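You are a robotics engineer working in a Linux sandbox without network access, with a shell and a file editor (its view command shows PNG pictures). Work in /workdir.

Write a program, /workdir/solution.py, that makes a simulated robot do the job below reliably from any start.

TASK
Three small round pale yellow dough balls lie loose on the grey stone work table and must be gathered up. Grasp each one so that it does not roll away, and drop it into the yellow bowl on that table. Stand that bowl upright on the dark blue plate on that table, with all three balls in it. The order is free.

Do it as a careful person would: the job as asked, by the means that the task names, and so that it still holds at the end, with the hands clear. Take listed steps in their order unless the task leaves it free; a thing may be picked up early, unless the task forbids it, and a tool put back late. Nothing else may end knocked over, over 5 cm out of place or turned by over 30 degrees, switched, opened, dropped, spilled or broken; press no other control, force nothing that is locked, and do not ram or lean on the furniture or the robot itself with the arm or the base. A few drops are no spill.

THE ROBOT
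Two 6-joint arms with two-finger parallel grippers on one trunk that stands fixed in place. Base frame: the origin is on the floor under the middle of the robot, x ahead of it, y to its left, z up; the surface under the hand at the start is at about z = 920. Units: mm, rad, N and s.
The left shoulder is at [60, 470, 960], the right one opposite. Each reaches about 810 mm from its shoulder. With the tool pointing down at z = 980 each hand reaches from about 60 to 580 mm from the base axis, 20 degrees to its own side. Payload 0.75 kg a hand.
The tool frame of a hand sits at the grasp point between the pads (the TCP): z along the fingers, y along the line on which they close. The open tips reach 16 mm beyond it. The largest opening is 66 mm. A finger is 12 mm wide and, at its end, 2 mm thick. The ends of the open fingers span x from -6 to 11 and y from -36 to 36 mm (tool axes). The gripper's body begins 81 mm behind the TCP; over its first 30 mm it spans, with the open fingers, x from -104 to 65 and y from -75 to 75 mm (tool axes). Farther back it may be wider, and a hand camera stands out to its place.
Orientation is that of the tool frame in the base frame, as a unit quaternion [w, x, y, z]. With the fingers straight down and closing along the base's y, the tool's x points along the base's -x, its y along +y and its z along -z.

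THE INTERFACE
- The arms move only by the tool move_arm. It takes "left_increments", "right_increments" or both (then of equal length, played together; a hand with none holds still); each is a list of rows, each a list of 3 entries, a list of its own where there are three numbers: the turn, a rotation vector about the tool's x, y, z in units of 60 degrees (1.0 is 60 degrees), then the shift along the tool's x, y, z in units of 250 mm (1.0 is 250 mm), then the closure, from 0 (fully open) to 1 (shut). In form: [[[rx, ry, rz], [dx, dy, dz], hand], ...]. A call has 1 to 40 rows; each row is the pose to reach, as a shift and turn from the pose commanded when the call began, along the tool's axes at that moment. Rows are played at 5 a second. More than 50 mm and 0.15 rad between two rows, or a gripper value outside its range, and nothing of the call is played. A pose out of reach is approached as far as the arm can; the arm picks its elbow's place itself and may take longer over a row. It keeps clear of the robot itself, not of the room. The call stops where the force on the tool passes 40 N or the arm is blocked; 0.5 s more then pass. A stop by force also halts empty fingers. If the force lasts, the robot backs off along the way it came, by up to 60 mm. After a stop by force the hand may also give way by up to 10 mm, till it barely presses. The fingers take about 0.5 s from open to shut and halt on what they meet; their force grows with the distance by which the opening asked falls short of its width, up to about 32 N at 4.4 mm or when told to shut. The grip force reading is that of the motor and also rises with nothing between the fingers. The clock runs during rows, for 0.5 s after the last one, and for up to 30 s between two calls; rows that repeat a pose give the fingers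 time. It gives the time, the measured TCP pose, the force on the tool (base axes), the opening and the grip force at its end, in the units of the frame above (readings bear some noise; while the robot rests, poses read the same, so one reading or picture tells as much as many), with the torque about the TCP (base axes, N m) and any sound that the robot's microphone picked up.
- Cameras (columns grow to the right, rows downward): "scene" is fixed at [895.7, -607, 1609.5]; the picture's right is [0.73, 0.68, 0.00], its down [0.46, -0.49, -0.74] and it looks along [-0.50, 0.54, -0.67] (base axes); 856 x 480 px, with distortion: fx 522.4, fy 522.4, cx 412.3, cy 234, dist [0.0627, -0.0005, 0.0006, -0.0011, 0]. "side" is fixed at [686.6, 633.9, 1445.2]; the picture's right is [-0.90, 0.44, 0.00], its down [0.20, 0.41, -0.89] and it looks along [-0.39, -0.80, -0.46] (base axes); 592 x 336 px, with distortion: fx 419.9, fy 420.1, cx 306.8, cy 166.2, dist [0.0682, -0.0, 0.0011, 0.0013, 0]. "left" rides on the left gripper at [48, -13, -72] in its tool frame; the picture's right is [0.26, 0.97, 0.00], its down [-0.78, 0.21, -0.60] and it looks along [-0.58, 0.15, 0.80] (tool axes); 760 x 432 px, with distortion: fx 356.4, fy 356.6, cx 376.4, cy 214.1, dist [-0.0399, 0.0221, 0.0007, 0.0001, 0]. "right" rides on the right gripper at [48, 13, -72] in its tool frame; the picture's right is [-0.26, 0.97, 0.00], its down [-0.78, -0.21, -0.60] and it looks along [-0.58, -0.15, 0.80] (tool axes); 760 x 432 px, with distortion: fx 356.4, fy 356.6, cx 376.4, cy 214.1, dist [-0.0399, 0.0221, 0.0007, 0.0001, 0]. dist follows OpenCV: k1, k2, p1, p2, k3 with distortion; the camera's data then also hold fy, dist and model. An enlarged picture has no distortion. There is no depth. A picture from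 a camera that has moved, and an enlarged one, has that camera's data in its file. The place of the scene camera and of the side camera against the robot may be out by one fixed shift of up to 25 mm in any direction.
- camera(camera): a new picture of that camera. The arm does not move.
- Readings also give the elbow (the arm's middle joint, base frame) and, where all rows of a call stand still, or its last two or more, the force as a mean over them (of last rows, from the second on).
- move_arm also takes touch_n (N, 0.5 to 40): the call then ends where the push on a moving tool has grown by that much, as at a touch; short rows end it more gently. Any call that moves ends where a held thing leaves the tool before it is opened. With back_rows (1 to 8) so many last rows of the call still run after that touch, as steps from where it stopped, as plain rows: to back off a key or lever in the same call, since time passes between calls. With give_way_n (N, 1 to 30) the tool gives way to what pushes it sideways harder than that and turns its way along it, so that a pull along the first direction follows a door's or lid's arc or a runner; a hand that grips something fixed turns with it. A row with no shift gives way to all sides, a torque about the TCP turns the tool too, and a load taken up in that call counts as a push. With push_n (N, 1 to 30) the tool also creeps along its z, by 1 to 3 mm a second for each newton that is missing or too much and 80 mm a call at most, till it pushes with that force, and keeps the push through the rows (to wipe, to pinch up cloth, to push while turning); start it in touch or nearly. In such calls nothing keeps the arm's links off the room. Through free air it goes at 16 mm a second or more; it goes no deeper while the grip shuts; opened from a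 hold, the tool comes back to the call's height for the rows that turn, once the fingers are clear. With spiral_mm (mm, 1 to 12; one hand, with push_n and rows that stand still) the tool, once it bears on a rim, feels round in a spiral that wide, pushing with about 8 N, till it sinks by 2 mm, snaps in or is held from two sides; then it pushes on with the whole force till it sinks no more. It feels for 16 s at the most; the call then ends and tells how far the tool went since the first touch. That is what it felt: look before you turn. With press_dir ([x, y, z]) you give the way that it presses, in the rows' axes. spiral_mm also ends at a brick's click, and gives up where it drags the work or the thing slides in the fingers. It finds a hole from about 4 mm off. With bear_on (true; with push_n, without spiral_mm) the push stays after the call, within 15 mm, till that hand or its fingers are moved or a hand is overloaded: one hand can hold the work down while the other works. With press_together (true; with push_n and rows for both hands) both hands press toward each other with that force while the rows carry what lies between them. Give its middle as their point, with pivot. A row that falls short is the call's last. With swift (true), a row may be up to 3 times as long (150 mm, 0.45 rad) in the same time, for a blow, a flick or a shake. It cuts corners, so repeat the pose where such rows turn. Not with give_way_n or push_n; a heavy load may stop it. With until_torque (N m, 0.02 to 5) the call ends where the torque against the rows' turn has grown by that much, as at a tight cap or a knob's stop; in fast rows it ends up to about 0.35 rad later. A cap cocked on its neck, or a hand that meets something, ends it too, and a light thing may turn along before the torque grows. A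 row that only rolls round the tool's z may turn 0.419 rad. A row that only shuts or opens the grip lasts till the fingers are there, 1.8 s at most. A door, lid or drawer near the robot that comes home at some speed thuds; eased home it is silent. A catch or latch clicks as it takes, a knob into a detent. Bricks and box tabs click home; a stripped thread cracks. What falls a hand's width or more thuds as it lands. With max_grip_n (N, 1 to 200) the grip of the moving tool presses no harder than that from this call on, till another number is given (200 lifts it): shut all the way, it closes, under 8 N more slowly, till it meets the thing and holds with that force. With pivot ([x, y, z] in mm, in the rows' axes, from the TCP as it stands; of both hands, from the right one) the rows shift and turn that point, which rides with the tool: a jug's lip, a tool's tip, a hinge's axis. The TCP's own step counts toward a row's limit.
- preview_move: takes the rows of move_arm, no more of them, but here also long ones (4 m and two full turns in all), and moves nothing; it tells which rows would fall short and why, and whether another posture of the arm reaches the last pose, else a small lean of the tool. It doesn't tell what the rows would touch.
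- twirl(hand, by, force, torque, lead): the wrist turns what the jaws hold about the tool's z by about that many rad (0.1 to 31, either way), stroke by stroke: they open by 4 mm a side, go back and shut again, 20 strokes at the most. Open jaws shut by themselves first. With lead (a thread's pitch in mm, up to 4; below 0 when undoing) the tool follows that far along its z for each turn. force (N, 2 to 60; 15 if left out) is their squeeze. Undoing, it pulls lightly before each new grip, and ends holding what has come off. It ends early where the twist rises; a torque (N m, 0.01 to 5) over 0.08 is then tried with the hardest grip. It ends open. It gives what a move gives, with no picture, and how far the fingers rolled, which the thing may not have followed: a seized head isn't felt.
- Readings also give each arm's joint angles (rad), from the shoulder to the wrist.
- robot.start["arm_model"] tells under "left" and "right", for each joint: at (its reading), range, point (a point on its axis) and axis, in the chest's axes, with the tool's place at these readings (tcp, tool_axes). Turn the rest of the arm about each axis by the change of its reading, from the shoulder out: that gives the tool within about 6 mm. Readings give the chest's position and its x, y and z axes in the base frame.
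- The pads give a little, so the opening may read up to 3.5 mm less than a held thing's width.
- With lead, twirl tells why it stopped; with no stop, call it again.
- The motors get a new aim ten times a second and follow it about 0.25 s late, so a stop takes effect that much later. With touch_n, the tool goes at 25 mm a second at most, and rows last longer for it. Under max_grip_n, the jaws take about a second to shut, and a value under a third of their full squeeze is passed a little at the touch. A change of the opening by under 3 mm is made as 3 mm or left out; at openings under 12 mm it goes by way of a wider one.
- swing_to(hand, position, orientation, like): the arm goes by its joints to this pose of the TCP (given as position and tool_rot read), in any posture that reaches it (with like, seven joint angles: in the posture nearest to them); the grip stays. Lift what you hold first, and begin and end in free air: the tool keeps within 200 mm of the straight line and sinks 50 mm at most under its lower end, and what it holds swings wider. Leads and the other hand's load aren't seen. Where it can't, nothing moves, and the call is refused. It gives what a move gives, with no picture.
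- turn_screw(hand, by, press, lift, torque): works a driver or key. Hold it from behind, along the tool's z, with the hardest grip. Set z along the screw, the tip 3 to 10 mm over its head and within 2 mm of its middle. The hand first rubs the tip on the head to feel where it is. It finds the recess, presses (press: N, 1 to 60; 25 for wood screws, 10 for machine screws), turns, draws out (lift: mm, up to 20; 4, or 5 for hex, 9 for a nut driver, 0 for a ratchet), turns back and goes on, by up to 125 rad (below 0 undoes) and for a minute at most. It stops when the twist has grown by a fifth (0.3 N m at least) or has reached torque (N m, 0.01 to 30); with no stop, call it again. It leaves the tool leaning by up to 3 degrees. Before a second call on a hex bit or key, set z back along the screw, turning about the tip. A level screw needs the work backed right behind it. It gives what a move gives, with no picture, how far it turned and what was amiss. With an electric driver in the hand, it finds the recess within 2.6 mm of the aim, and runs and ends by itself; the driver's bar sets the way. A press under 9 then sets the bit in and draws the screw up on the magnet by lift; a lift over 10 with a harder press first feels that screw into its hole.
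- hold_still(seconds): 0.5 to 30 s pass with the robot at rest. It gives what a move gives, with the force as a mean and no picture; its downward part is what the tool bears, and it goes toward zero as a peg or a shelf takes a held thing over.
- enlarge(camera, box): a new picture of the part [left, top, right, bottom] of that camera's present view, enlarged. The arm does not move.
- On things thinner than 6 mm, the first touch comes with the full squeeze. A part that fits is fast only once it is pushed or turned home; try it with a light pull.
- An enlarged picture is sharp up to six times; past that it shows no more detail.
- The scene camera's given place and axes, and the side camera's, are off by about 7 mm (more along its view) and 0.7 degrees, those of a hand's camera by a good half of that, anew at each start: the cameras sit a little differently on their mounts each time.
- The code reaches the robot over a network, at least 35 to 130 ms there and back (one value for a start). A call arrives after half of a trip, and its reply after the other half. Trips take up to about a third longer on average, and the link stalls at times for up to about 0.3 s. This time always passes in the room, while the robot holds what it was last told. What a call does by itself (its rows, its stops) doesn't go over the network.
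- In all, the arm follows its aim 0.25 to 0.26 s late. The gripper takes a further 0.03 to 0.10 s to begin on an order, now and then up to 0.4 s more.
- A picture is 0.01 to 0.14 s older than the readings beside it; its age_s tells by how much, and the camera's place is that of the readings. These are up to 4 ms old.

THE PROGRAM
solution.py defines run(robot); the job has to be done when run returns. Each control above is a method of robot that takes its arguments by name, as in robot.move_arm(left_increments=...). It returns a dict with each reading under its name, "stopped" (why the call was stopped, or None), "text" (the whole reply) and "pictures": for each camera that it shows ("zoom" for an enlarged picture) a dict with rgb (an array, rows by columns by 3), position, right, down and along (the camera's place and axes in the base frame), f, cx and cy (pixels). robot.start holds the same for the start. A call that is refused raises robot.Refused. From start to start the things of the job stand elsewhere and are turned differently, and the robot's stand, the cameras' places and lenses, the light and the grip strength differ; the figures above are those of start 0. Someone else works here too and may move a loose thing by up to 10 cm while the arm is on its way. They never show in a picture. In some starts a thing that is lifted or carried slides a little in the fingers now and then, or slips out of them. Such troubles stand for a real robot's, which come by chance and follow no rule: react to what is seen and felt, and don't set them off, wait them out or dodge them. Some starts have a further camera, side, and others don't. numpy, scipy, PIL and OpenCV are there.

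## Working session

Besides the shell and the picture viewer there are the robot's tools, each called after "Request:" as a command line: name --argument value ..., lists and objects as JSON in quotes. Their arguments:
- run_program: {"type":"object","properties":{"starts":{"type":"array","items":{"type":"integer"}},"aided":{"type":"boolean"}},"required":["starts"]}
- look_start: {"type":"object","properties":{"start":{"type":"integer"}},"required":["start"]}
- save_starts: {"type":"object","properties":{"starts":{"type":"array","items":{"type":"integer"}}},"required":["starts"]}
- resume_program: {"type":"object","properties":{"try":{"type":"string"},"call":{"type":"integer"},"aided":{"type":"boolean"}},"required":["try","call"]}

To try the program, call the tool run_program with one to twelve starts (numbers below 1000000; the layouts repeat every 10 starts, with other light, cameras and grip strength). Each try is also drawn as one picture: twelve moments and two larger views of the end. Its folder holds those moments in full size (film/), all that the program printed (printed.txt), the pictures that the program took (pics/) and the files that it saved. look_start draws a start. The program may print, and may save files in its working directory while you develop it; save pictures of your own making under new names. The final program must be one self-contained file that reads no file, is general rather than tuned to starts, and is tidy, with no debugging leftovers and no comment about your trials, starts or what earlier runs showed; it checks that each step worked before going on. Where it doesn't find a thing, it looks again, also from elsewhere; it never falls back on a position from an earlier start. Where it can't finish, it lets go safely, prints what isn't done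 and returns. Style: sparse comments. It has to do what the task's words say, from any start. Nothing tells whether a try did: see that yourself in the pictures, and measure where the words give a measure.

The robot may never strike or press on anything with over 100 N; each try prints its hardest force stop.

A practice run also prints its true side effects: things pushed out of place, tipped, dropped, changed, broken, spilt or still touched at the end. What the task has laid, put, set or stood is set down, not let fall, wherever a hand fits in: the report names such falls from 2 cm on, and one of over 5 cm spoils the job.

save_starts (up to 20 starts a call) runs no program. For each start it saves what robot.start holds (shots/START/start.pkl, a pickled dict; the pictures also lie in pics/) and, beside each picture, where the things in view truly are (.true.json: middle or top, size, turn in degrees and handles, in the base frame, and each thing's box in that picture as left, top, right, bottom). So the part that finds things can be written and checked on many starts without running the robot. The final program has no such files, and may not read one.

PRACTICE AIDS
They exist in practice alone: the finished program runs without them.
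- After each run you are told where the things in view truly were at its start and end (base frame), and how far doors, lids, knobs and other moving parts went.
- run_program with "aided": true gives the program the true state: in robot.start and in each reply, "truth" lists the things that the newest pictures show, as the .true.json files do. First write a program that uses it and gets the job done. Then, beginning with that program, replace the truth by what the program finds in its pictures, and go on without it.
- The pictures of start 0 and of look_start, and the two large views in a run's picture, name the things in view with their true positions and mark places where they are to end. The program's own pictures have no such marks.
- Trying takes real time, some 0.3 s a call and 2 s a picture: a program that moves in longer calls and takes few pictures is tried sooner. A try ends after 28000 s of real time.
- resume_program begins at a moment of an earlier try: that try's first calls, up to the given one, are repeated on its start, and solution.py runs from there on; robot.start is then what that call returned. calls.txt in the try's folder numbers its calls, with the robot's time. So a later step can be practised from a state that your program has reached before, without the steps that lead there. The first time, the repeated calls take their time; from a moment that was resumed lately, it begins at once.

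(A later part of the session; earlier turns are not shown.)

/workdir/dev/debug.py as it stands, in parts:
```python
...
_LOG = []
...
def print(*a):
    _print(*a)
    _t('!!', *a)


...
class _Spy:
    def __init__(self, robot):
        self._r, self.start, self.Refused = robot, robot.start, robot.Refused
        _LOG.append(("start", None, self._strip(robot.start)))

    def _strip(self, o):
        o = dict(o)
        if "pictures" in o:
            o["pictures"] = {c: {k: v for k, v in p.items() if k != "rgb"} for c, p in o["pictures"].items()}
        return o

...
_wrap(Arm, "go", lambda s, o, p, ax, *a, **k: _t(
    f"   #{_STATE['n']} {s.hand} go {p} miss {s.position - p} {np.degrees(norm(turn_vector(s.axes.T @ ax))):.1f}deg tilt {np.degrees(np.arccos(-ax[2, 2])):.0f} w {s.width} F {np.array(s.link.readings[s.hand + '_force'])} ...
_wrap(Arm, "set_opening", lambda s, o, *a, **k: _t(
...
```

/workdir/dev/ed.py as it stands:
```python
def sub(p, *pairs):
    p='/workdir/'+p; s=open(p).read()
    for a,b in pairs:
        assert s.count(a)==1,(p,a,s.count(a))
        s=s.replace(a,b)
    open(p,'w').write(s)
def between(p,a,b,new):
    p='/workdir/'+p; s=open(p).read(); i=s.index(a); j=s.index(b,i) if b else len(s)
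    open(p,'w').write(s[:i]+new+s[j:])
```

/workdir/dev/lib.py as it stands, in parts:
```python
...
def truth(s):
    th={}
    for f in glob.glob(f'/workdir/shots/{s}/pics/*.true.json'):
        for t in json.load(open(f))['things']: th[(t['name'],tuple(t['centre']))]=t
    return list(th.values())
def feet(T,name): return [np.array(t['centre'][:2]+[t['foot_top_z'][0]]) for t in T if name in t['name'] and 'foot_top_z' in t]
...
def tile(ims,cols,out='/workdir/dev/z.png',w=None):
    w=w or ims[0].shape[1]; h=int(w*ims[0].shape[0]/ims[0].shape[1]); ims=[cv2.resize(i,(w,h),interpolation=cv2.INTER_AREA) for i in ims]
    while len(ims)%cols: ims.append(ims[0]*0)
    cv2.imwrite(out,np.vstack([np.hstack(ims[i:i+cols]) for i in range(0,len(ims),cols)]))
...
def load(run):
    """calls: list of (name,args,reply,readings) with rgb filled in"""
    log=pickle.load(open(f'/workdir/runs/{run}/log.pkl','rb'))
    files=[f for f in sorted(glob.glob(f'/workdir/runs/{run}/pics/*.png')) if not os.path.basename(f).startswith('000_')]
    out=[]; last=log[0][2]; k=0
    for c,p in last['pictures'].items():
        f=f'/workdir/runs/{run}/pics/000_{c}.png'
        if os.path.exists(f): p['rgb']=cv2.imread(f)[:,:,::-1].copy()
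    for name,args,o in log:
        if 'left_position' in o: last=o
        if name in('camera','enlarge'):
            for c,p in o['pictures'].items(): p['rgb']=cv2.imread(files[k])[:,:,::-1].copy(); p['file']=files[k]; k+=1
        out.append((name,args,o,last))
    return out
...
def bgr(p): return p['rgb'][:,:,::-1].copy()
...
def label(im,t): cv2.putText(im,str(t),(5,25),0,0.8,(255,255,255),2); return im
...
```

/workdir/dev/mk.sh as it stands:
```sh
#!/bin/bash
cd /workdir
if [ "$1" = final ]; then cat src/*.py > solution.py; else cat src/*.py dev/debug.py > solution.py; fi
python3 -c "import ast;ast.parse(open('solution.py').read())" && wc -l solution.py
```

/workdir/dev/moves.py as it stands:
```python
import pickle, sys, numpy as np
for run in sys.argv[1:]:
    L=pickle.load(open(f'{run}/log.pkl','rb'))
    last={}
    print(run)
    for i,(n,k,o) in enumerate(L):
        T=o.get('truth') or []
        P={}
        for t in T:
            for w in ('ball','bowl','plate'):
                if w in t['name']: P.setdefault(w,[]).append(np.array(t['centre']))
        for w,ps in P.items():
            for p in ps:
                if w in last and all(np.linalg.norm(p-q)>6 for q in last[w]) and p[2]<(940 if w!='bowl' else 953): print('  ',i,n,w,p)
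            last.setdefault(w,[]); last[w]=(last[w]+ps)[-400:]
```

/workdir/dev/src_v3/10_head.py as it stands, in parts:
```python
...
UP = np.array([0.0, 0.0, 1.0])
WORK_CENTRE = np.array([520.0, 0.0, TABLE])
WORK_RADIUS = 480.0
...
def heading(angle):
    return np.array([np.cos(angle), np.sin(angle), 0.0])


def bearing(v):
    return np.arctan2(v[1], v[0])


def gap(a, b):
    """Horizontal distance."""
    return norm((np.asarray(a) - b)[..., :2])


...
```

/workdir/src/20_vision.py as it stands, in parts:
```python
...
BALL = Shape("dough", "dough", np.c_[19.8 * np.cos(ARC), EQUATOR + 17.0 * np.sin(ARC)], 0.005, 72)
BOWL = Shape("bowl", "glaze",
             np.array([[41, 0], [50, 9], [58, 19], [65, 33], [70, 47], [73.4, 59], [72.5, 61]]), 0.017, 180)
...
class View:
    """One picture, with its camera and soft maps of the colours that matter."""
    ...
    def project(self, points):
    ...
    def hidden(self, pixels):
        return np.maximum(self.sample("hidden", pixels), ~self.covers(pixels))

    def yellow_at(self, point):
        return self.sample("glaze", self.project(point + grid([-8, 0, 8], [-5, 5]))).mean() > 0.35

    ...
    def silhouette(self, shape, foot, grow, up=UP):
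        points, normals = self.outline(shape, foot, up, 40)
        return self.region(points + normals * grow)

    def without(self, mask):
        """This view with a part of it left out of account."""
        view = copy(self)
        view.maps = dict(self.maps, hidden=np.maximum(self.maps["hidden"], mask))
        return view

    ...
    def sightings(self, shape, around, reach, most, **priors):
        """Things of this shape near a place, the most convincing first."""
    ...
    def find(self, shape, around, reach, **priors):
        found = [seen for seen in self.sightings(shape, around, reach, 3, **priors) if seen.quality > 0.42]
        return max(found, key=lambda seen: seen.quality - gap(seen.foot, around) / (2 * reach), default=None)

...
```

```bash
cd /workdir/dev && python3 - <<'E'
from lib import *
def P(run,n):
    p=json.load(open(f'/workdir/runs/{run}/pics/{n}.json')); p['rgb']=cv2.imread(f'/workdir/runs/{run}/pics/{n}.png')[:,:,::-1].copy(); return p
run='016_start77453'
for n in ('011_left','047_left','057_left','089_right','042_right'):
    p=P(run,n); print(n,p['position'],np.round(p['along'],2))
casts=[View(P(run,n)).cast for n in ('000_right','006_right','042_right')]
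v=View(P(run,'042_right'),cast=np.median(casts,axis=0))
b=v.find(BOWL,np.array([333,-73,920.]),110); print('bowl',b.foot)
v=v.without(v.silhouette(BOWL,b.foot,3))
print([(x.foot,round(x.quality,2)) for x in v.sightings(BALL,np.array([333,-73,920.]),260,8)])
cv2.imwrite('chk2.png',np.hstack([bgr(P(run,'042_right')),bgr(P(run,'047_left'))]))
E
python3 - <<'E'
from ed import *
sub('dev/debug.py',('''        _LOG.append(("start", None, self._strip(robot.start)))
''','''        if not all(c in robot.start.get("pictures", {}) for c in ("left", "right", "scene")):
            self.start = dict(robot.start, pictures={c: robot.camera(camera=c)["pictures"][c] for c in ("left", "right", "scene")})
        _LOG.append(("start", None, self._strip(self.start)))
'''))
E
cd .. && dev/mk.sh
```

```text
011_left [342.5, 198.5, 1212.7] [ 0.6 -0.4 -0.7]
047_left [287.0, 185.4, 1216.5] [ 0.6 -0.4 -0.7]
057_left [327.1, 134.9, 1212.6] [ 0.6 -0.4 -0.7]
089_right [344.4, -152.9, 1210.0] [ 0.6  0.4 -0.7]
042_right [225.8, -206.1, 1209.0] [ 0.5  0.5 -0.7]
bowl [345.2 -70.6 930.3]
[(array([472.2,   2.9, 938.5]), np.float64(1.0)), (array([539.2,  22.6, 942.5]), np.float64(0.92))]
1377 solution.py
```

View /workdir/dev/chk2.png

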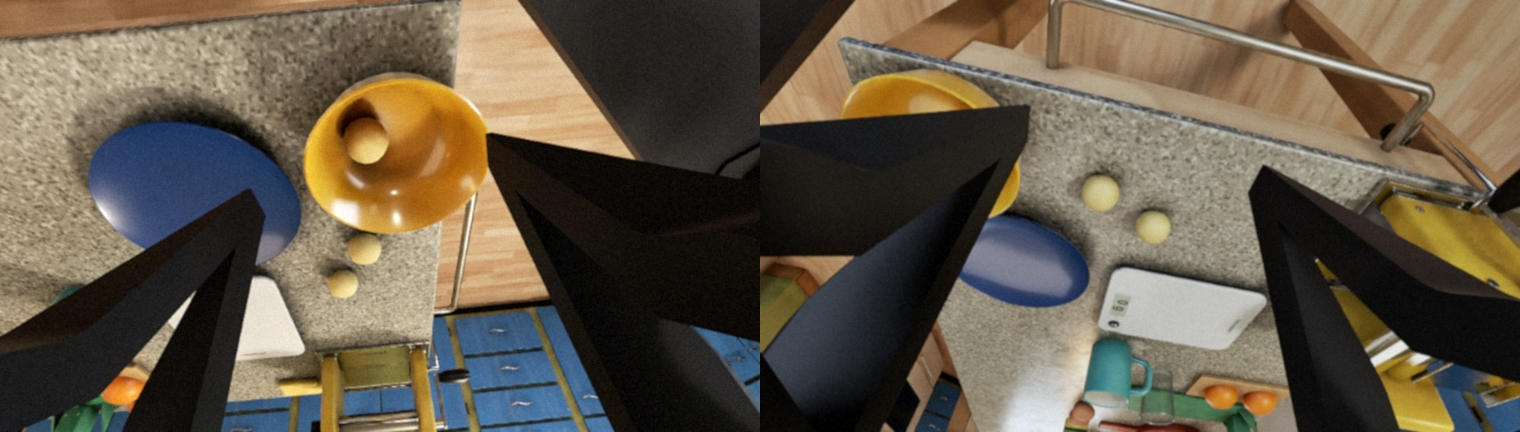

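Request:
resume_program --try "016_start650015" --call 10 --aided true

```text
start 650015: the program ran to its end; ended at 207 s after 146 calls; force stops 0; side effects: none; picture: runs/019_start650015/film.png
truly, at the start (base frame, mm): masa ball middle [595.0, 144.0, 935.0], turned -60.0 degrees; egg bowl middle [390.0, -118.0, 950.0], turned -39.0 degrees; masa ball middle [473.0, 25.0, 935.0], turned 115.0 degrees; masa ball middle [570.0, 23.0, 935.0], turned 73.0 degrees; side plate middle [586.0, -224.0, 932.0], turned -42.0 degrees
truly, at the end (base frame, mm): masa ball middle [564.0, -254.0, 953.0], turned -63.0 degrees; egg bowl middle [586.0, -226.0, 959.0], turned -60.0 degrees; masa ball middle [578.0, -203.0, 949.0], turned 133.0 degrees; masa ball middle [616.0, -241.0, 953.0], turned 59.0 degrees; side plate middle [586.0, -224.0, 932.0], turned -42.0 degrees
truly, parts that move: kitchen scale tare button slides from 0 (shut) to 2 (open) mm: -0 at the start, -0 to -0 on the way, -0 at the end; front pasta roll turns from 0 (shut) to 360 (open) degrees: 0 at the start, 0 to 0 on the way, 0 at the end; pasta roller crank turns from 0 (shut) to 360 (open) degrees: 0 at the start, 0 to 0 on the way, 0 at the end; back pasta roll turns from 0 (shut) to 360 (open) degrees: 0 at the start, 0 to 0 on the way, 0 at the end; pasta thickness dial turns from 0 (shut) to 180 (open) degrees: -0 at the start, -0 to -0 on the way, -0 at the end
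```

```bash
cd /workdir/dev && ls ../runs/019_start650015/pics | head -12; python3 - <<'E'
from lib import *
p=json.load(open('/workdir/runs/016_start650015/pics/006_scene.json'))
def V(f): 
    im=cv2.imread(f); print(f[-30:],im.shape); return View(dict(p,rgb=im[:,:,::-1].copy()),fixed=True)
v=V('/workdir/runs/016_start650015/pics/006_scene.png'); b=v.find(BOWL,WORK_CENTRE,WORK_RADIUS).foot; print(b)
fs=sorted(glob.glob('/workdir/runs/019_start650015/pics/*scene.png'))[:1]+['/workdir/runs/016_start650015/film/01_19s.png','/workdir/runs/016_start650015/film/02_44s.png']
for f in fs:
    s=V(f).find(BOWL,b,120); print(None if s is None else (s.foot-b,round(s.quality,2)))
tile([cv2.imread(f) for f in fs],3,'chk2.png',520)
E
cd ..; python3 dev/moves.py runs/019_start650015 | head; grep -c "find scene bowl None" runs/017_*/trace.txt runs/019_*/trace.txt; grep -c "find scene bowl" runs/017_*/trace.txt runs/019_*/trace.txt
```

```text
014_left.json
014_left.png
015_right.json
015_right.png
016_scene.json
016_scene.png
022_scene.json
022_scene.png
024_right.json
024_right.png
025_scene.json
025_scene.png
start650015/pics/006_scene.png (480, 856, 3)
[ 395.3 -126.9  920. ]
start650015/pics/016_scene.png (480, 856, 3)
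(array([59.8, 49. ,  0. ]), np.float64(0.89))
16_start650015/film/01_19s.png (400, 640, 3)
(array([ -18.4, -106.9,    0. ]), np.float64(0.42))
16_start650015/film/02_44s.png (400, 640, 3)
(array([-25.7, -98.9,   0. ]), np.float64(0.5))
runs/019_start650015
   1 move_arm bowl [456. -63. 950.]
runs/017_start202/trace.txt:1
runs/017_start207/trace.txt:0
runs/017_start650015/trace.txt:2
runs/019_start650015/trace.txt:0
runs/017_start202/trace.txt:39
runs/017_start207/trace.txt:44
runs/017_start650015/trace.txt:38
runs/019_start650015/trace.txt:34
```

View /workdir/dev/chk2.png

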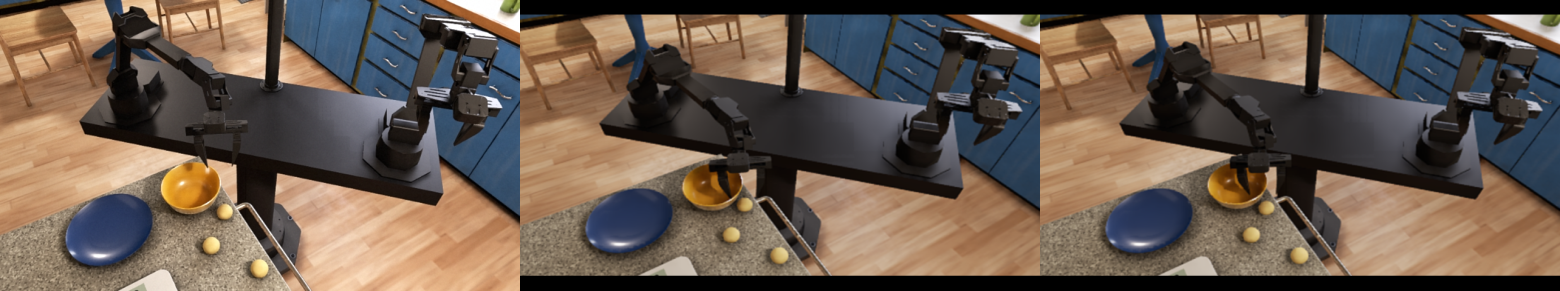

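```bash
cd /workdir && dev/mk.sh final && cp solution.py dev/final_v2.py && awk 'length>120{print FILENAME": "FNR}' solution.py; grep -c -E "truth|FAULT|pickle|open\(" solution.py
```

```text
1269 solution.py
0
```

Request:
run_program --starts '[5530,61721,442,18093,730554,2685,99016,3357,40828,256139,8125,71940]'

```text
start 5530: the program ran to its end; ended at 203 s after 148 calls; force stops 0; side effects: none; picture: runs/020_start5530/film.png
truly, at the start (base frame, mm): masa ball middle [514.0, 135.0, 935.0], turned -22.0 degrees; egg bowl middle [336.0, -103.0, 950.0], turned -135.0 degrees; masa ball middle [400.0, 53.0, 935.0], turned -40.0 degrees; masa ball middle [552.0, 30.0, 935.0], turned 136.0 degrees; side plate middle [545.0, -284.0, 932.0], turned 161.0 degrees; pasta roller crank middle [630.0, 344.0, 972.0], turned to 0.0 degrees (shut 0.0, open 360.0)
truly, at the end (base frame, mm): masa ball middle [529.0, -270.0, 952.0], turned -101.0 degrees; egg bowl middle [544.0, -284.0, 959.0], turned -165.0 degrees; masa ball middle [529.0, -311.0, 949.0], turned -116.0 degrees; masa ball middle [562.0, -289.0, 949.0], turned 119.0 degrees; side plate middle [545.0, -284.0, 932.0], turned 161.0 degrees; pasta roller crank middle [630.0, 344.0, 972.0], turned to 0.0 degrees (shut 0.0, open 360.0)
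truly, parts that move: pasta roller crank turns from 0 (shut) to 360 (open) degrees: 0 at the start, 0 to 0 on the way, 0 at the end; kitchen scale tare button slides from 0 (shut) to 2 (open) mm: -0 at the start, -0 to -0 on the way, -0 at the end; front pasta roll turns from 0 (shut) to 360 (open) degrees: 0 at the start, 0 to 0 on the way, 0 at the end; pasta thickness dial turns from 0 (shut) to 180 (open) degrees: -0 at the start, -0 to -0 on the way, -0 at the end; back pasta roll turns from 0 (shut) to 360 (open) degrees: 0 at the start, 0 to 0 on the way, 0 at the end
Looking again: a ball is not where it was seen.

start 61721: the program ran to its end; ended at 199 s after 153 calls; force stops 0; side effects: none; picture: runs/020_start61721/film.png
truly, at the start (base frame, mm): masa ball middle [559.0, 72.0, 935.0], turned 27.0 degrees; egg bowl middle [371.0, -138.0, 950.0], turned -135.0 degrees; masa ball middle [409.0, -18.0, 935.0], turned -125.0 degrees; masa ball middle [554.0, -28.0, 935.0], turned 90.0 degrees; side plate middle [528.0, -277.0, 932.0], turned 153.0 degrees; pasta roller crank middle [665.0, 309.0, 972.0], turned to 0.0 degrees (shut 0.0, open 360.0)
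truly, at the end (base frame, mm): masa ball middle [531.0, -258.0, 949.0], turned -27.0 degrees; egg bowl middle [533.0, -280.0, 959.0], turned -163.0 degrees; masa ball middle [504.0, -295.0, 952.0], turned -166.0 degrees; masa ball middle [543.0, -296.0, 949.0], turned 53.0 degrees; side plate middle [528.0, -277.0, 932.0], turned 153.0 degrees; pasta roller crank middle [665.0, 309.0, 972.0], turned to 0.0 degrees (shut 0.0, open 360.0)
truly, parts that move: pasta roller crank turns from 0 (shut) to 360 (open) degrees: 0 at the start, 0 to 0 on the way, 0 at the end; kitchen scale tare button slides from 0 (shut) to 2 (open) mm: -0 at the start, -0 to -0 on the way, -0 at the end; front pasta roll turns from 0 (shut) to 360 (open) degrees: 0 at the start, 0 to 0 on the way, 0 at the end; pasta thickness dial turns from 0 (shut) to 180 (open) degrees: -0 at the start, -0 to -0 on the way, -0 at the end; back pasta roll turns from 0 (shut) to 360 (open) degrees: 0 at the start, 0 to 0 on the way, 0 at the end
Looking again: a ball is not where it was seen.
Looking again: a ball is not where it was seen.

start 442: the program ran to its end; ended at 221 s after 156 calls; force stops 0; side effects: none; picture: runs/020_start442/film.png
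truly, at the start (base frame, mm): masa ball middle [622.0, 228.0, 935.0], turned -29.0 degrees; egg bowl middle [359.0, 15.0, 950.0], turned 38.0 degrees; masa ball middle [474.0, 144.0, 935.0], turned -12.0 degrees; masa ball middle [583.0, 180.0, 935.0], turned 53.0 degrees; side plate middle [583.0, -143.0, 932.0], turned -33.0 degrees
truly, at the end (base frame, mm): masa ball middle [551.0, -155.0, 952.0], turned -101.0 degrees; egg bowl middle [586.0, -150.0, 959.0], turned 4.0 degrees; masa ball middle [588.0, -174.0, 949.0], turned -63.0 degrees; masa ball middle [585.0, -133.0, 949.0], turned -9.0 degrees; side plate middle [583.0, -143.0, 932.0], turned -33.0 degrees; pasta roller crank middle [665.0, 450.0, 972.0], turned to 0.0 degrees (shut 0.0, open 360.0)
truly, parts that move: pasta roller crank turns from 0 (shut) to 360 (open) degrees: 0 at the start, 0 to 0 on the way, 0 at the end; front pasta roll turns from 0 (shut) to 360 (open) degrees: 0 at the start, 0 to 0 on the way, 0 at the end; back pasta roll turns from 0 (shut) to 360 (open) degrees: 0 at the start, 0 to 0 on the way, 0 at the end; kitchen scale tare button slides from 0 (shut) to 2 (open) mm: -0 at the start, -0 to -0 on the way, -0 at the end; pasta thickness dial turns from 0 (shut) to 180 (open) degrees: -0 at the start, -0 to -0 on the way, -0 at the end
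Looking again: a ball was lost from sight.

start 18093: the program ran to its end; ended at 196 s after 141 calls; force stops 0; side effects: none; picture: runs/020_start18093/film.png
truly, at the start (base frame, mm): masa ball middle [534.0, 26.0, 935.0], turned 112.0 degrees; egg bowl middle [333.0, -73.0, 950.0], turned 36.0 degrees; masa ball middle [453.0, 98.0, 935.0], turned 78.0 degrees; masa ball middle [463.0, 4.0, 935.0], turned -135.0 degrees; side plate middle [509.0, -170.0, 932.0], turned -135.0 degrees; pasta roller crank middle [630.0, 344.0, 972.0], turned to 0.0 degrees (shut 0.0, open 360.0); kitchen scale tare button middle [689.0, -139.0, 939.0], slid to -0.0 (shut 0.0, open 2.0)
truly, at the end (base frame, mm): masa ball middle [508.0, -167.0, 954.0], turned 43.0 degrees; egg bowl middle [520.0, -167.0, 959.0], turned 5.0 degrees; masa ball middle [530.0, -196.0, 949.0], turned 23.0 degrees; masa ball middle [541.0, -146.0, 949.0], turned -165.0 degrees; side plate middle [509.0, -170.0, 932.0], turned -135.0 degrees
truly, parts that move: pasta roller crank turns from 0 (shut) to 360 (open) degrees: 0 at the start, 0 to 0 on the way, 0 at the end; kitchen scale tare button slides from 0 (shut) to 2 (open) mm: -0 at the start, -0 to -0 on the way, -0 at the end; front pasta roll turns from 0 (shut) to 360 (open) degrees: 0 at the start, 0 to 0 on the way, 0 at the end; back pasta roll turns from 0 (shut) to 360 (open) degrees: 0 at the start, 0 to 0 on the way, 0 at the end; pasta thickness dial turns from 0 (shut) to 180 (open) degrees: -0 at the start, -0 to -0 on the way, -0 at the end

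start 730554: the program ran to its end; ended at 183 s after 150 calls; force stops 0; side effects: none; picture: runs/020_start730554/film.png
truly, at the start (base frame, mm): masa ball middle [565.0, -5.0, 935.0], turned 126.0 degrees; egg bowl middle [416.0, -139.0, 950.0], turned 54.0 degrees; masa ball middle [477.0, -23.0, 935.0], turned 119.0 degrees; masa ball middle [623.0, -60.0, 935.0], turned 31.0 degrees; side plate middle [586.0, -308.0, 932.0], turned 165.0 degrees
truly, at the end (base frame, mm): masa ball middle [573.0, -342.0, 953.0], turned 170.0 degrees; egg bowl middle [586.0, -310.0, 959.0], turned 35.0 degrees; masa ball middle [581.0, -304.0, 949.0], turned 123.0 degrees; masa ball middle [617.0, -311.0, 954.0], turned 71.0 degrees; side plate middle [586.0, -308.0, 932.0], turned 165.0 degrees
truly, parts that move: kitchen scale tare button slides from 0 (shut) to 2 (open) mm: -0 at the start, -0 to -0 on the way, -0 at the end; front pasta roll turns from 0 (shut) to 360 (open) degrees: 0 at the start, 0 to 0 on the way, 0 at the end; back pasta roll turns from 0 (shut) to 360 (open) degrees: 0 at the start, 0 to 0 on the way, 0 at the end; pasta roller crank turns from 0 (shut) to 360 (open) degrees: 0 at the start, 0 to 0 on the way, 0 at the end; pasta thickness dial turns from 0 (shut) to 180 (open) degrees: -0 at the start, -0 to -0 on the way, -0 at the end
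Looking again: the bowl or the plate has moved.

start 2685: the program ran to its end; ended at 186 s after 146 calls; force stops 0; side effects: none; picture: runs/020_start2685/film.png
truly, at the start (base frame, mm): masa ball middle [595.0, 144.0, 935.0], turned -60.0 degrees; egg bowl middle [390.0, -118.0, 950.0], turned -39.0 degrees; masa ball middle [473.0, 25.0, 935.0], turned 115.0 degrees; masa ball middle [570.0, 23.0, 935.0], turned 73.0 degrees; side plate middle [586.0, -224.0, 932.0], turned -42.0 degrees
truly, at the end (base frame, mm): masa ball middle [597.0, -211.0, 949.0], turned -128.0 degrees; egg bowl middle [595.0, -235.0, 959.0], turned -72.0 degrees; masa ball middle [611.0, -250.0, 949.0], turned 106.0 degrees; masa ball middle [564.0, -246.0, 950.0], turned 27.0 degrees; side plate middle [586.0, -224.0, 932.0], turned -42.0 degrees
truly, parts that move: kitchen scale tare button slides from 0 (shut) to 2 (open) mm: -0 at the start, -0 to -0 on the way, -0 at the end; front pasta roll turns from 0 (shut) to 360 (open) degrees: 0 at the start, 0 to 0 on the way, 0 at the end; pasta roller crank turns from 0 (shut) to 360 (open) degrees: 0 at the start, 0 to 0 on the way, 0 at the end; back pasta roll turns from 0 (shut) to 360 (open) degrees: 0 at the start, 0 to 0 on the way, 0 at the end; pasta thickness dial turns from 0 (shut) to 180 (open) degrees: -0 at the start, -0 to -0 on the way, -0 at the end
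Looking again: a ball is not where it was seen.

start 99016: the program ran to its end; ended at 222 s after 158 calls; force stops 0; side effects: none; picture: runs/020_start99016/film.png
truly, at the start (base frame, mm): masa ball middle [472.0, 99.0, 935.0], turned -40.0 degrees; egg bowl middle [356.0, -60.0, 950.0], turned -35.0 degrees; masa ball middle [521.0, 152.0, 935.0], turned -60.0 degrees; masa ball middle [586.0, 115.0, 935.0], turned 105.0 degrees; side plate middle [562.0, -180.0, 932.0], turned -70.0 degrees
truly, at the end (base frame, mm): masa ball middle [549.0, -155.0, 949.0], turned -47.0 degrees; egg bowl middle [552.0, -178.0, 959.0], turned -59.0 degrees; masa ball middle [559.0, -196.0, 949.0], turned -75.0 degrees; masa ball middle [518.0, -179.0, 953.0], turned 77.0 degrees; side plate middle [562.0, -180.0, 932.0], turned -71.0 degrees
truly, parts that move: pasta roller crank turns from 0 (shut) to 360 (open) degrees: 0 at the start, 0 to 0 on the way, 0 at the end; front pasta roll turns from 0 (shut) to 360 (open) degrees: 0 at the start, 0 to 0 on the way, 0 at the end; back pasta roll turns from 0 (shut) to 360 (open) degrees: 0 at the start, 0 to 0 on the way, 0 at the end; pasta thickness dial turns from 0 (shut) to 180 (open) degrees: -0 at the start, -0 to -0 on the way, -0 at the end; kitchen scale tare button slides from 0 (shut) to 2 (open) mm: -0 at the start, -0 to -0 on the way, -0 at the end
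Looking again: a ball was lost from sight.

start 3357: the program ran to its end; ended at 208 s after 159 calls; force stops 0; side effects: none; picture: runs/020_start3357/film.png
truly, at the start (base frame, mm): masa ball middle [518.0, 115.0, 935.0], turned -153.0 degrees; egg bowl middle [322.0, -105.0, 950.0], turned 40.0 degrees; masa ball middle [388.0, -2.0, 935.0], turned 149.0 degrees; masa ball middle [418.0, 63.0, 935.0], turned -127.0 degrees; side plate middle [540.0, -243.0, 932.0], turned 0.0 degrees
truly, at the end (base frame, mm): masa ball middle [560.0, -276.0, 953.0], turned -154.0 degrees; egg bowl middle [551.0, -244.0, 959.0], turned 3.0 degrees; masa ball middle [527.0, -250.0, 949.0], turned 107.0 degrees; masa ball middle [566.0, -238.0, 949.0], turned -171.0 degrees; side plate middle [540.0, -243.0, 932.0], turned 0.0 degrees
truly, parts that move: pasta roller crank turns from 0 (shut) to 360 (open) degrees: 0 at the start, 0 to 0 on the way, 0 at the end; kitchen scale tare button slides from 0 (shut) to 2 (open) mm: -0 at the start, -0 to -0 on the way, -0 at the end; front pasta roll turns from 0 (shut) to 360 (open) degrees: 0 at the start, 0 to 0 on the way, 0 at the end; back pasta roll turns from 0 (shut) to 360 (open) degrees: 0 at the start, 0 to 0 on the way, 0 at the end; pasta thickness dial turns from 0 (shut) to 180 (open) degrees: -0 at the start, -0 to -0 on the way, -0 at the end
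Looking again: a ball was lost from sight.

start 40828: the program ran to its end; ended at 174 s after 139 calls; force stops 0; side effects: none; picture: runs/020_start40828/film.png
truly, at the start (base frame, mm): masa ball middle [383.0, 114.0, 935.0], turned 126.0 degrees; egg bowl middle [381.0, -162.0, 950.0], turned -90.0 degrees; masa ball middle [352.0, 47.0, 935.0], turned 3.0 degrees; masa ball middle [472.0, 6.0, 935.0], turned 115.0 degrees; side plate middle [709.0, -138.0, 932.0], turned -77.0 degrees; back pasta roll middle [435.0, 338.0, 1032.0], turned to 0.0 degrees (shut 0.0, open 360.0); pasta roller crank middle [302.0, 338.0, 972.0], turned to 0.0 degrees (shut 0.0, open 360.0); front pasta roll middle [435.0, 305.0, 1032.0], turned to 0.0 degrees (shut 0.0, open 360.0); pasta thickness dial middle [536.0, 335.0, 1030.0], turned to -0.0 degrees (shut 0.0, open 180.0); pasta dough middle [590.0, 395.0, 928.0], turned 0.0 degrees
truly, at the end (base frame, mm): masa ball middle [692.0, -120.0, 953.0], turned -5.0 degrees; egg bowl middle [716.0, -145.0, 959.0], turned -119.0 degrees; masa ball middle [693.0, -164.0, 949.0], turned -33.0 degrees; masa ball middle [733.0, -161.0, 949.0], turned 86.0 degrees; side plate middle [709.0, -138.0, 932.0], turned -77.0 degrees; back pasta roll middle [435.0, 338.0, 1032.0], turned to 0.0 degrees (shut 0.0, open 360.0); pasta roller crank middle [302.0, 338.0, 972.0], turned to 0.0 degrees (shut 0.0, open 360.0); front pasta roll middle [435.0, 305.0, 1032.0], turned to 0.0 degrees (shut 0.0, open 360.0); pasta thickness dial middle [536.0, 335.0, 1030.0], turned to -0.0 degrees (shut 0.0, open 180.0); pasta dough middle [590.0, 395.0, 928.0], turned 0.0 degrees
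truly, parts that move: back pasta roll turns from 0 (shut) to 360 (open) degrees: 0 at the start, 0 to 0 on the way, 0 at the end; pasta roller crank turns from 0 (shut) to 360 (open) degrees: 0 at the start, 0 to 0 on the way, 0 at the end; front pasta roll turns from 0 (shut) to 360 (open) degrees: 0 at the start, 0 to 0 on the way, 0 at the end; pasta thickness dial turns from 0 (shut) to 180 (open) degrees: -0 at the start, -0 to -0 on the way, -0 at the end; kitchen scale tare button slides from 0 (shut) to 2 (open) mm: -0 at the start, -0 to -0 on the way, -0 at the end

start 256139: the program ran to its end; ended at 185 s after 139 calls; force stops 0; side effects: none; picture: runs/020_start256139/film.png
truly, at the start (base frame, mm): masa ball middle [612.0, 263.0, 935.0], turned -112.0 degrees; egg bowl middle [364.0, 53.0, 950.0], turned -133.0 degrees; masa ball middle [438.0, 148.0, 935.0], turned 20.0 degrees; masa ball middle [532.0, 248.0, 935.0], turned 26.0 degrees; side plate middle [544.0, -103.0, 932.0], turned 36.0 degrees
truly, at the end (base frame, mm): masa ball middle [540.0, -80.0, 949.0], turned -163.0 degrees; egg bowl middle [544.0, -107.0, 959.0], turned -158.0 degrees; masa ball middle [508.0, -102.0, 952.0], turned 91.0 degrees; masa ball middle [547.0, -129.0, 949.0], turned -30.0 degrees; side plate middle [544.0, -103.0, 932.0], turned 35.0 degrees
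truly, parts that move: pasta roller crank turns from 0 (shut) to 360 (open) degrees: 0 at the start, 0 to 0 on the way, 0 at the end; front pasta roll turns from 0 (shut) to 360 (open) degrees: 0 at the start, 0 to 0 on the way, 0 at the end; back pasta roll turns from 0 (shut) to 360 (open) degrees: 0 at the start, 0 to 0 on the way, 0 at the end; pasta thickness dial turns from 0 (shut) to 180 (open) degrees: -0 at the start, -0 to -0 on the way, -0 at the end; kitchen scale tare button slides from 0 (shut) to 2 (open) mm: -0 at the start, -0 to -0 on the way, -0 at the end

start 8125: the program ran to its end; ended at 206 s after 155 calls; force stops 0; side effects: none; picture: runs/020_start8125/film.png
truly, at the start (base frame, mm): masa ball middle [595.0, 144.0, 935.0], turned -60.0 degrees; egg bowl middle [390.0, -118.0, 950.0], turned -39.0 degrees; masa ball middle [473.0, 25.0, 935.0], turned 115.0 degrees; masa ball middle [570.0, 23.0, 935.0], turned 73.0 degrees; side plate middle [586.0, -224.0, 932.0], turned -42.0 degrees
truly, at the end (base frame, mm): masa ball middle [571.0, -194.0, 952.0], turned -115.0 degrees; egg bowl middle [581.0, -219.0, 959.0], turned -53.0 degrees; masa ball middle [595.0, -226.0, 949.0], turned 118.0 degrees; masa ball middle [557.0, -238.0, 951.0], turned 77.0 degrees; side plate middle [586.0, -224.0, 932.0], turned -42.0 degrees
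truly, parts that move: kitchen scale tare button slides from 0 (shut) to 2 (open) mm: -0 at the start, -0 to -0 on the way, -0 at the end; front pasta roll turns from 0 (shut) to 360 (open) degrees: 0 at the start, 0 to 0 on the way, 0 at the end; pasta roller crank turns from 0 (shut) to 360 (open) degrees: 0 at the start, 0 to 0 on the way, 0 at the end; back pasta roll turns from 0 (shut) to 360 (open) degrees: 0 at the start, 0 to 0 on the way, 0 at the end; pasta thickness dial turns from 0 (shut) to 180 (open) degrees: -0 at the start, -0 to -0 on the way, -0 at the end
Looking again: a ball was lost from sight.

start 71940: the program ran to its end; ended at 214 s after 157 calls; force stops 0; side effects: none; picture: runs/020_start71940/film.png
truly, at the start (base frame, mm): masa ball middle [514.0, 135.0, 935.0], turned -22.0 degrees; egg bowl middle [336.0, -103.0, 950.0], turned -135.0 degrees; masa ball middle [400.0, 53.0, 935.0], turned -40.0 degrees; masa ball middle [552.0, 30.0, 935.0], turned 136.0 degrees; side plate middle [545.0, -284.0, 932.0], turned 161.0 degrees; pasta roller crank middle [630.0, 344.0, 972.0], turned to 0.0 degrees (shut 0.0, open 360.0)
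truly, at the end (base frame, mm): masa ball middle [513.0, -309.0, 950.0], turned -74.0 degrees; egg bowl middle [536.0, -286.0, 959.0], turned -156.0 degrees; masa ball middle [507.0, -268.0, 953.0], turned -177.0 degrees; masa ball middle [553.0, -290.0, 949.0], turned 120.0 degrees; side plate middle [545.0, -284.0, 932.0], turned 161.0 degrees; pasta roller crank middle [630.0, 344.0, 972.0], turned to 0.0 degrees (shut 0.0, open 360.0)
truly, parts that move: pasta roller crank turns from 0 (shut) to 360 (open) degrees: 0 at the start, 0 to 0 on the way, 0 at the end; kitchen scale tare button slides from 0 (shut) to 2 (open) mm: -0 at the start, -0 to -0 on the way, -0 at the end; front pasta roll turns from 0 (shut) to 360 (open) degrees: 0 at the start, 0 to 0 on the way, 0 at the end; pasta thickness dial turns from 0 (shut) to 180 (open) degrees: -0 at the start, -0 to -0 on the way, -0 at the end; back pasta roll turns from 0 (shut) to 360 (open) degrees: 0 at the start, 0 to 0 on the way, 0 at the end
Looking again: a ball was lost from sight.
```

```bash
cd /workdir/dev && cat > u11.py <<'E'
from lib import *
from multiprocessing import Pool
def P(f):
    p=json.load(open(f[:-3]+'json')); p['rgb']=cv2.imread(f)[:,:,::-1].copy(); return p
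def one(s):
    run=f'/workdir/runs/{sys.argv[1]}_start{s}'; T=truth(s%10); fs=sorted(glob.glob(run+'/pics/*.png')); out=[]; off=None; known=None
    sc=[f for f in fs if 'scene' in f][1:]
    v=View(P(sc[0]),fixed=True); b=v.find(BOWL,feet(T,'bowl')[0],80).foot; off=b-feet(T,'bowl')[0]; pl=feet(T,'plate')[0]+off
    known=[f+off for f in feet(T,'ball')]; start=list(known); first=None
    for f in sc:
        v=View(P(f),fixed=True); n=v.find(BOWL,b,150)
        if n and gap(n.foot,pl)<110: break
        if n and gap(n.foot,b)>12 and n.quality>0.6: out.append((f[-13:-10],'bowl moved %.0f'%gap(n.foot,b))); b=n.foot; first=first or f
        v=v.without(v.silhouette(BOWL,b,3))
        for x in v.sightings(BALL,np.mean(start,axis=0),230,8,slack=3):
            if x.quality>0.6 and gap(x.foot,b)>80 and min(gap(x.foot,k) for k in known)>25 and any(not v.yellow_at(k+UP*14) and v.hidden(v.project(k[None]+UP*14))[0]<.5 for k in start):
                out.append((f[-13:-10],'ball at',(x.foot-off)[:2].round().tolist())); known.append(x.foot)
    return s,out
with Pool(2) as p:
    for s,o in p.map(one,[int(a) for a in sys.argv[2:]]): print(s,o)
E
python3 u11.py 020 5530 61721 442 730554 2685 99016 3357 8125 71940; for s in 5530 61721 442 730554 2685 99016 3357 8125 71940; do echo "$s: $(ls ../runs/020_start$s/pics | grep png | sed 's/.png//;s/_scene/s/;s/_left/L/;s/_right/R/' | tail -n +4 | tr '\n' ' ')"; done
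python3 - <<'E'
from lib import *
ims=[]
for s in [5530, 61721, 442, 18093, 730554, 2685, 99016, 3357, 40828, 256139, 8125, 71940]:
    fs=sorted(glob.glob(f'/workdir/runs/020_start{s}/pics/*.png')); ims.append(label(cv2.imread(fs[-2]),s))
tile(ims,4,'chk2.png',380)
E
```

```text
5530 [('066', 'ball at', [442.0, 87.0]), ('104', 'ball at', [310.0, -6.0])]
61721 [('117', 'ball at', [503.0, 58.0])]
442 [('030', 'ball at', [415.0, 184.0]), ('055', 'ball at', [535.0, 202.0]), ('085', 'ball at', [449.0, 253.0]), ('121', 'ball at', [579.0, 281.0]), ('157', 'bowl moved 45')]
730554 [('012', 'bowl moved 78')]
2685 [('027', 'ball at', [376.0, -13.0]), ('064', 'ball at', [479.0, -23.0])]
99016 [('018', 'ball at', [442.0, 48.0]), ('050', 'ball at', [470.0, 151.0]), ('159', 'bowl moved 54')]
3357 [('094', 'ball at', [553.0, 91.0]), ('158', 'bowl moved 46')]
8125 [('052', 'ball at', [619.0, -34.0]), ('083', 'ball at', [550.0, 142.0]), ('153', 'bowl moved 58')]
71940 [('054', 'ball at', [496.0, 83.0])]
5530: 000_side 003s 005R 006s 008R 012s 013R 015s 016R 018s 019R 021s 022R 027s 030R 032s 034s 040s 042R 043s 047L 051s 052L 054s 055L 057s 058L 060s 061L 066s 068L 071s 073s 079s 081R 082s 086L 090s 091L 093s 094L 096s 097L 099s 100L 104s 106L 108s 110s 116s 118R 119s 123L 125s 127R 128s 132s 133R 135s 136R 138s 139R 143R 146R 147s 149R 158s 160R 161s 
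61721: 000_side 003s 005R 006s 008R 012s 013R 015s 016R 018s 019R 021s 022R 027s 029R 032s 034s 040s 042R 043s 045R 049s 050R 052s 053R 055s 056R 058s 059R 064s 066R 069s 071s 077s 079R 080s 082R 085s 087R 088s 090R 093s 095R 096s 100L 103s 104L 106s 107L 109s 110L 112s 113L 117s 119L 121s 123s 129s 131R 132s 136s 137R 139s 140R 142s 143R 147R 150R 151s 153R 162s 164R 165s 
442: 000_side 004s 006R 007s 011L 015s 016L 018s 019L 021s 022L 024s 025L 030s 032L 035s 037s 043s 045L 046s 049L 052s 053L 055s 056L 061s 063L 064s 066L 070s 071L 073s 074L 076s 077L 079s 080L 085s 087L 090s 092s 098s 100L 101s 103L 107s 108L 110s 111L 113s 114L 116s 117L 121s 123L 125s 127s 133s 135L 136s 142s 143R 145s 146R 148s 149R 153R 156R 157s 159R 168s 170R 171s 
730554: 000_side 003s 005R 006s 008R 012s 017s 019R 020s 022R 026s 027R 029s 030R 032s 033R 035s 036R 041s 043R 046s 048s 054s 056R 057s 059R 063s 064R 066s 067R 069s 070R 072s 073R 078s 080R 083s 085s 091s 093R 094s 096R 100s 101R 103s 104R 106s 107R 109s 110R 115s 117R 119s 121s 127s 129R 130s 134s 135R 137s 138R 140s 141R 145R 148R 149s 151R 160s 162R 163s 
2685: 000_side 003s 005R 006s 008R 012s 013R 015s 016R 018s 019R 021s 022R 027s 029R 032s 034s 040s 042R 043s 045R 049s 050R 052s 053R 055s 056R 058s 059R 064s 066R 069s 071s 077s 079R 080s 082R 085s 087R 088s 092L 095s 096L 098s 099L 101s 102L 104s 105L 109s 111L 113s 115s 121s 123R 124s 128s 129R 131s 132R 134s 135R 139R 142R 143s 145R 154s 156R 157s 
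99016: 000_side 004s 006R 007s 011L 015s 016L 018s 019L 024s 026R 027s 031L 035s 036L 038s 039L 041s 042L 044s 045L 050s 052L 055s 057s 063s 065R 066s 070L 074s 075L 077s 078L 080s 081L 083s 084L 089s 091L 093s 095s 101s 103R 104s 108L 111s 112L 114s 115L 117s 118L 120s 121L 125s 127L 129s 131s 137s 139R 140s 144s 145R 147s 148R 150s 151R 155R 158R 159s 161R 170s 172R 173s 
3357: 000_side 004s 006R 007s 010R 013s 014R 016s 017R 019s 020R 022s 023R 028s 030R 033s 035s 041s 043R 044s 046R 050s 051R 053s 054R 056s 057R 061s 062R 067s 069R 072s 074s 080s 082R 083s 087L 091s 092L 094s 095L 100s 102R 103s 107L 110s 111L 113s 114L 116s 117L 119s 120L 124s 126L 128s 130s 136s 138R 139s 143s 144R 146s 147R 149s 150R 154R 157R 158s 160R 170s 172R 173s 
8125: 000_side 003s 005R 006s 008R 012s 013R 015s 016R 018s 019R 021s 022R 027s 029R 032s 034s 040s 042R 043s 045R 049s 050R 052s 053R 058s 060R 061s 065L 068s 069L 071s 072L 074s 075L 077s 078L 083s 085L 088s 090s 096s 098R 099s 101R 105s 106R 108s 109R 111s 112R 114s 115R 119s 121R 123s 125s 131s 133R 134s 138s 139R 141s 142R 144s 145R 149R 152R 153s 155R 164s 166R 167s 
71940: 000_side 003s 005R 006s 008R 012s 013R 015s 016R 018s 019R 021s 022R 027s 030R 032s 034s 040s 042R 043s 047L 051s 052L 054s 055L 060s 062R 063s 065R 069s 070R 072s 073R 075s 076R 078s 079R 084s 087R 089s 091s 097s 099R 100s 104L 107s 108L 110s 111L 113s 114L 117s 118L 122s 124L 126s 128s 134s 136R 137s 141s 142R 144s 145R 147s 148R 152R 155R 156s 158R 167s 169R 170s 
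```

View /workdir/dev/chk2.png

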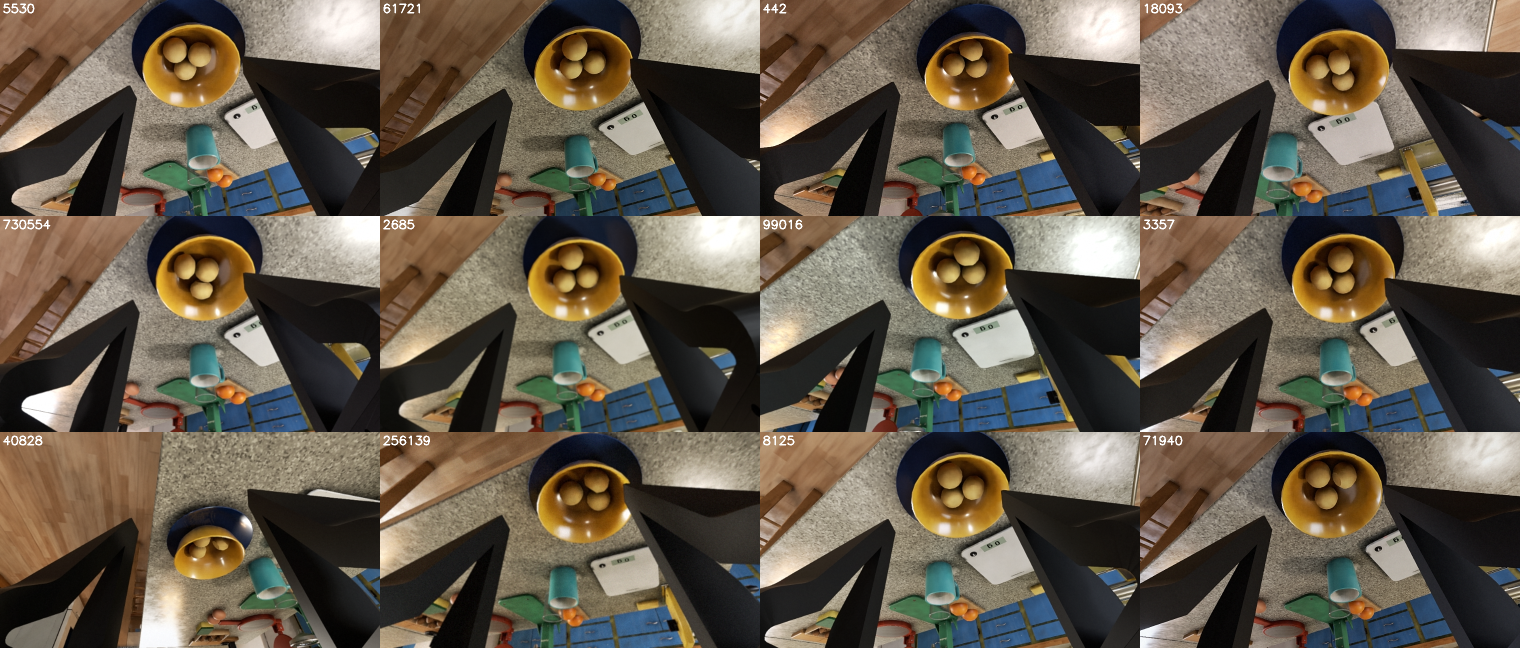

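```bash
cd /workdir/dev && python3 - <<'E'
from lib import *
ims=[]
for s,n in [(442,'053_left'),(442,'056_left'),(99016,'016_left'),(99016,'019_left'),(3357,'092_left'),(3357,'095_left'),(8125,'050_right'),(8125,'053_right'),(71940,'052_left'),(71940,'055_left'),(730554,'006_scene'),(730554,'012_scene'),(5530,'123_left'),(61721,'082_right'),(61721,'090_right'),(2685,'082_right')]:
    f=f'/workdir/runs/020_start{s}/pics/{n}'; ims.append(label(cv2.imread(f+'.png'),f'{s} {n}'))
    if s in (5530,61721,2685):
        p=np.array(json.load(open(f+'.json'))['position']); sh=np.array([60,470 if 'left' in n else -470,0]); print(s,n,p,'aimed at about',(p+heading(bearing(p-sh))*136)[:2])
tile(ims,4,'chk2.png',380)
E
```

```text
5530 123_left [ 219.2  129.  1210.6] aimed at about [276.7   5.8]
61721 082_right [ 146.5 -336.6 1213.4] aimed at about [ 220.5 -222.5]
61721 090_right [ 211.1 -200.2 1212.8] aimed at about [277.6 -81.5]
2685 082_right [ 163.7 -309.  1213.4] aimed at about [ 237.3 -194.7]
```

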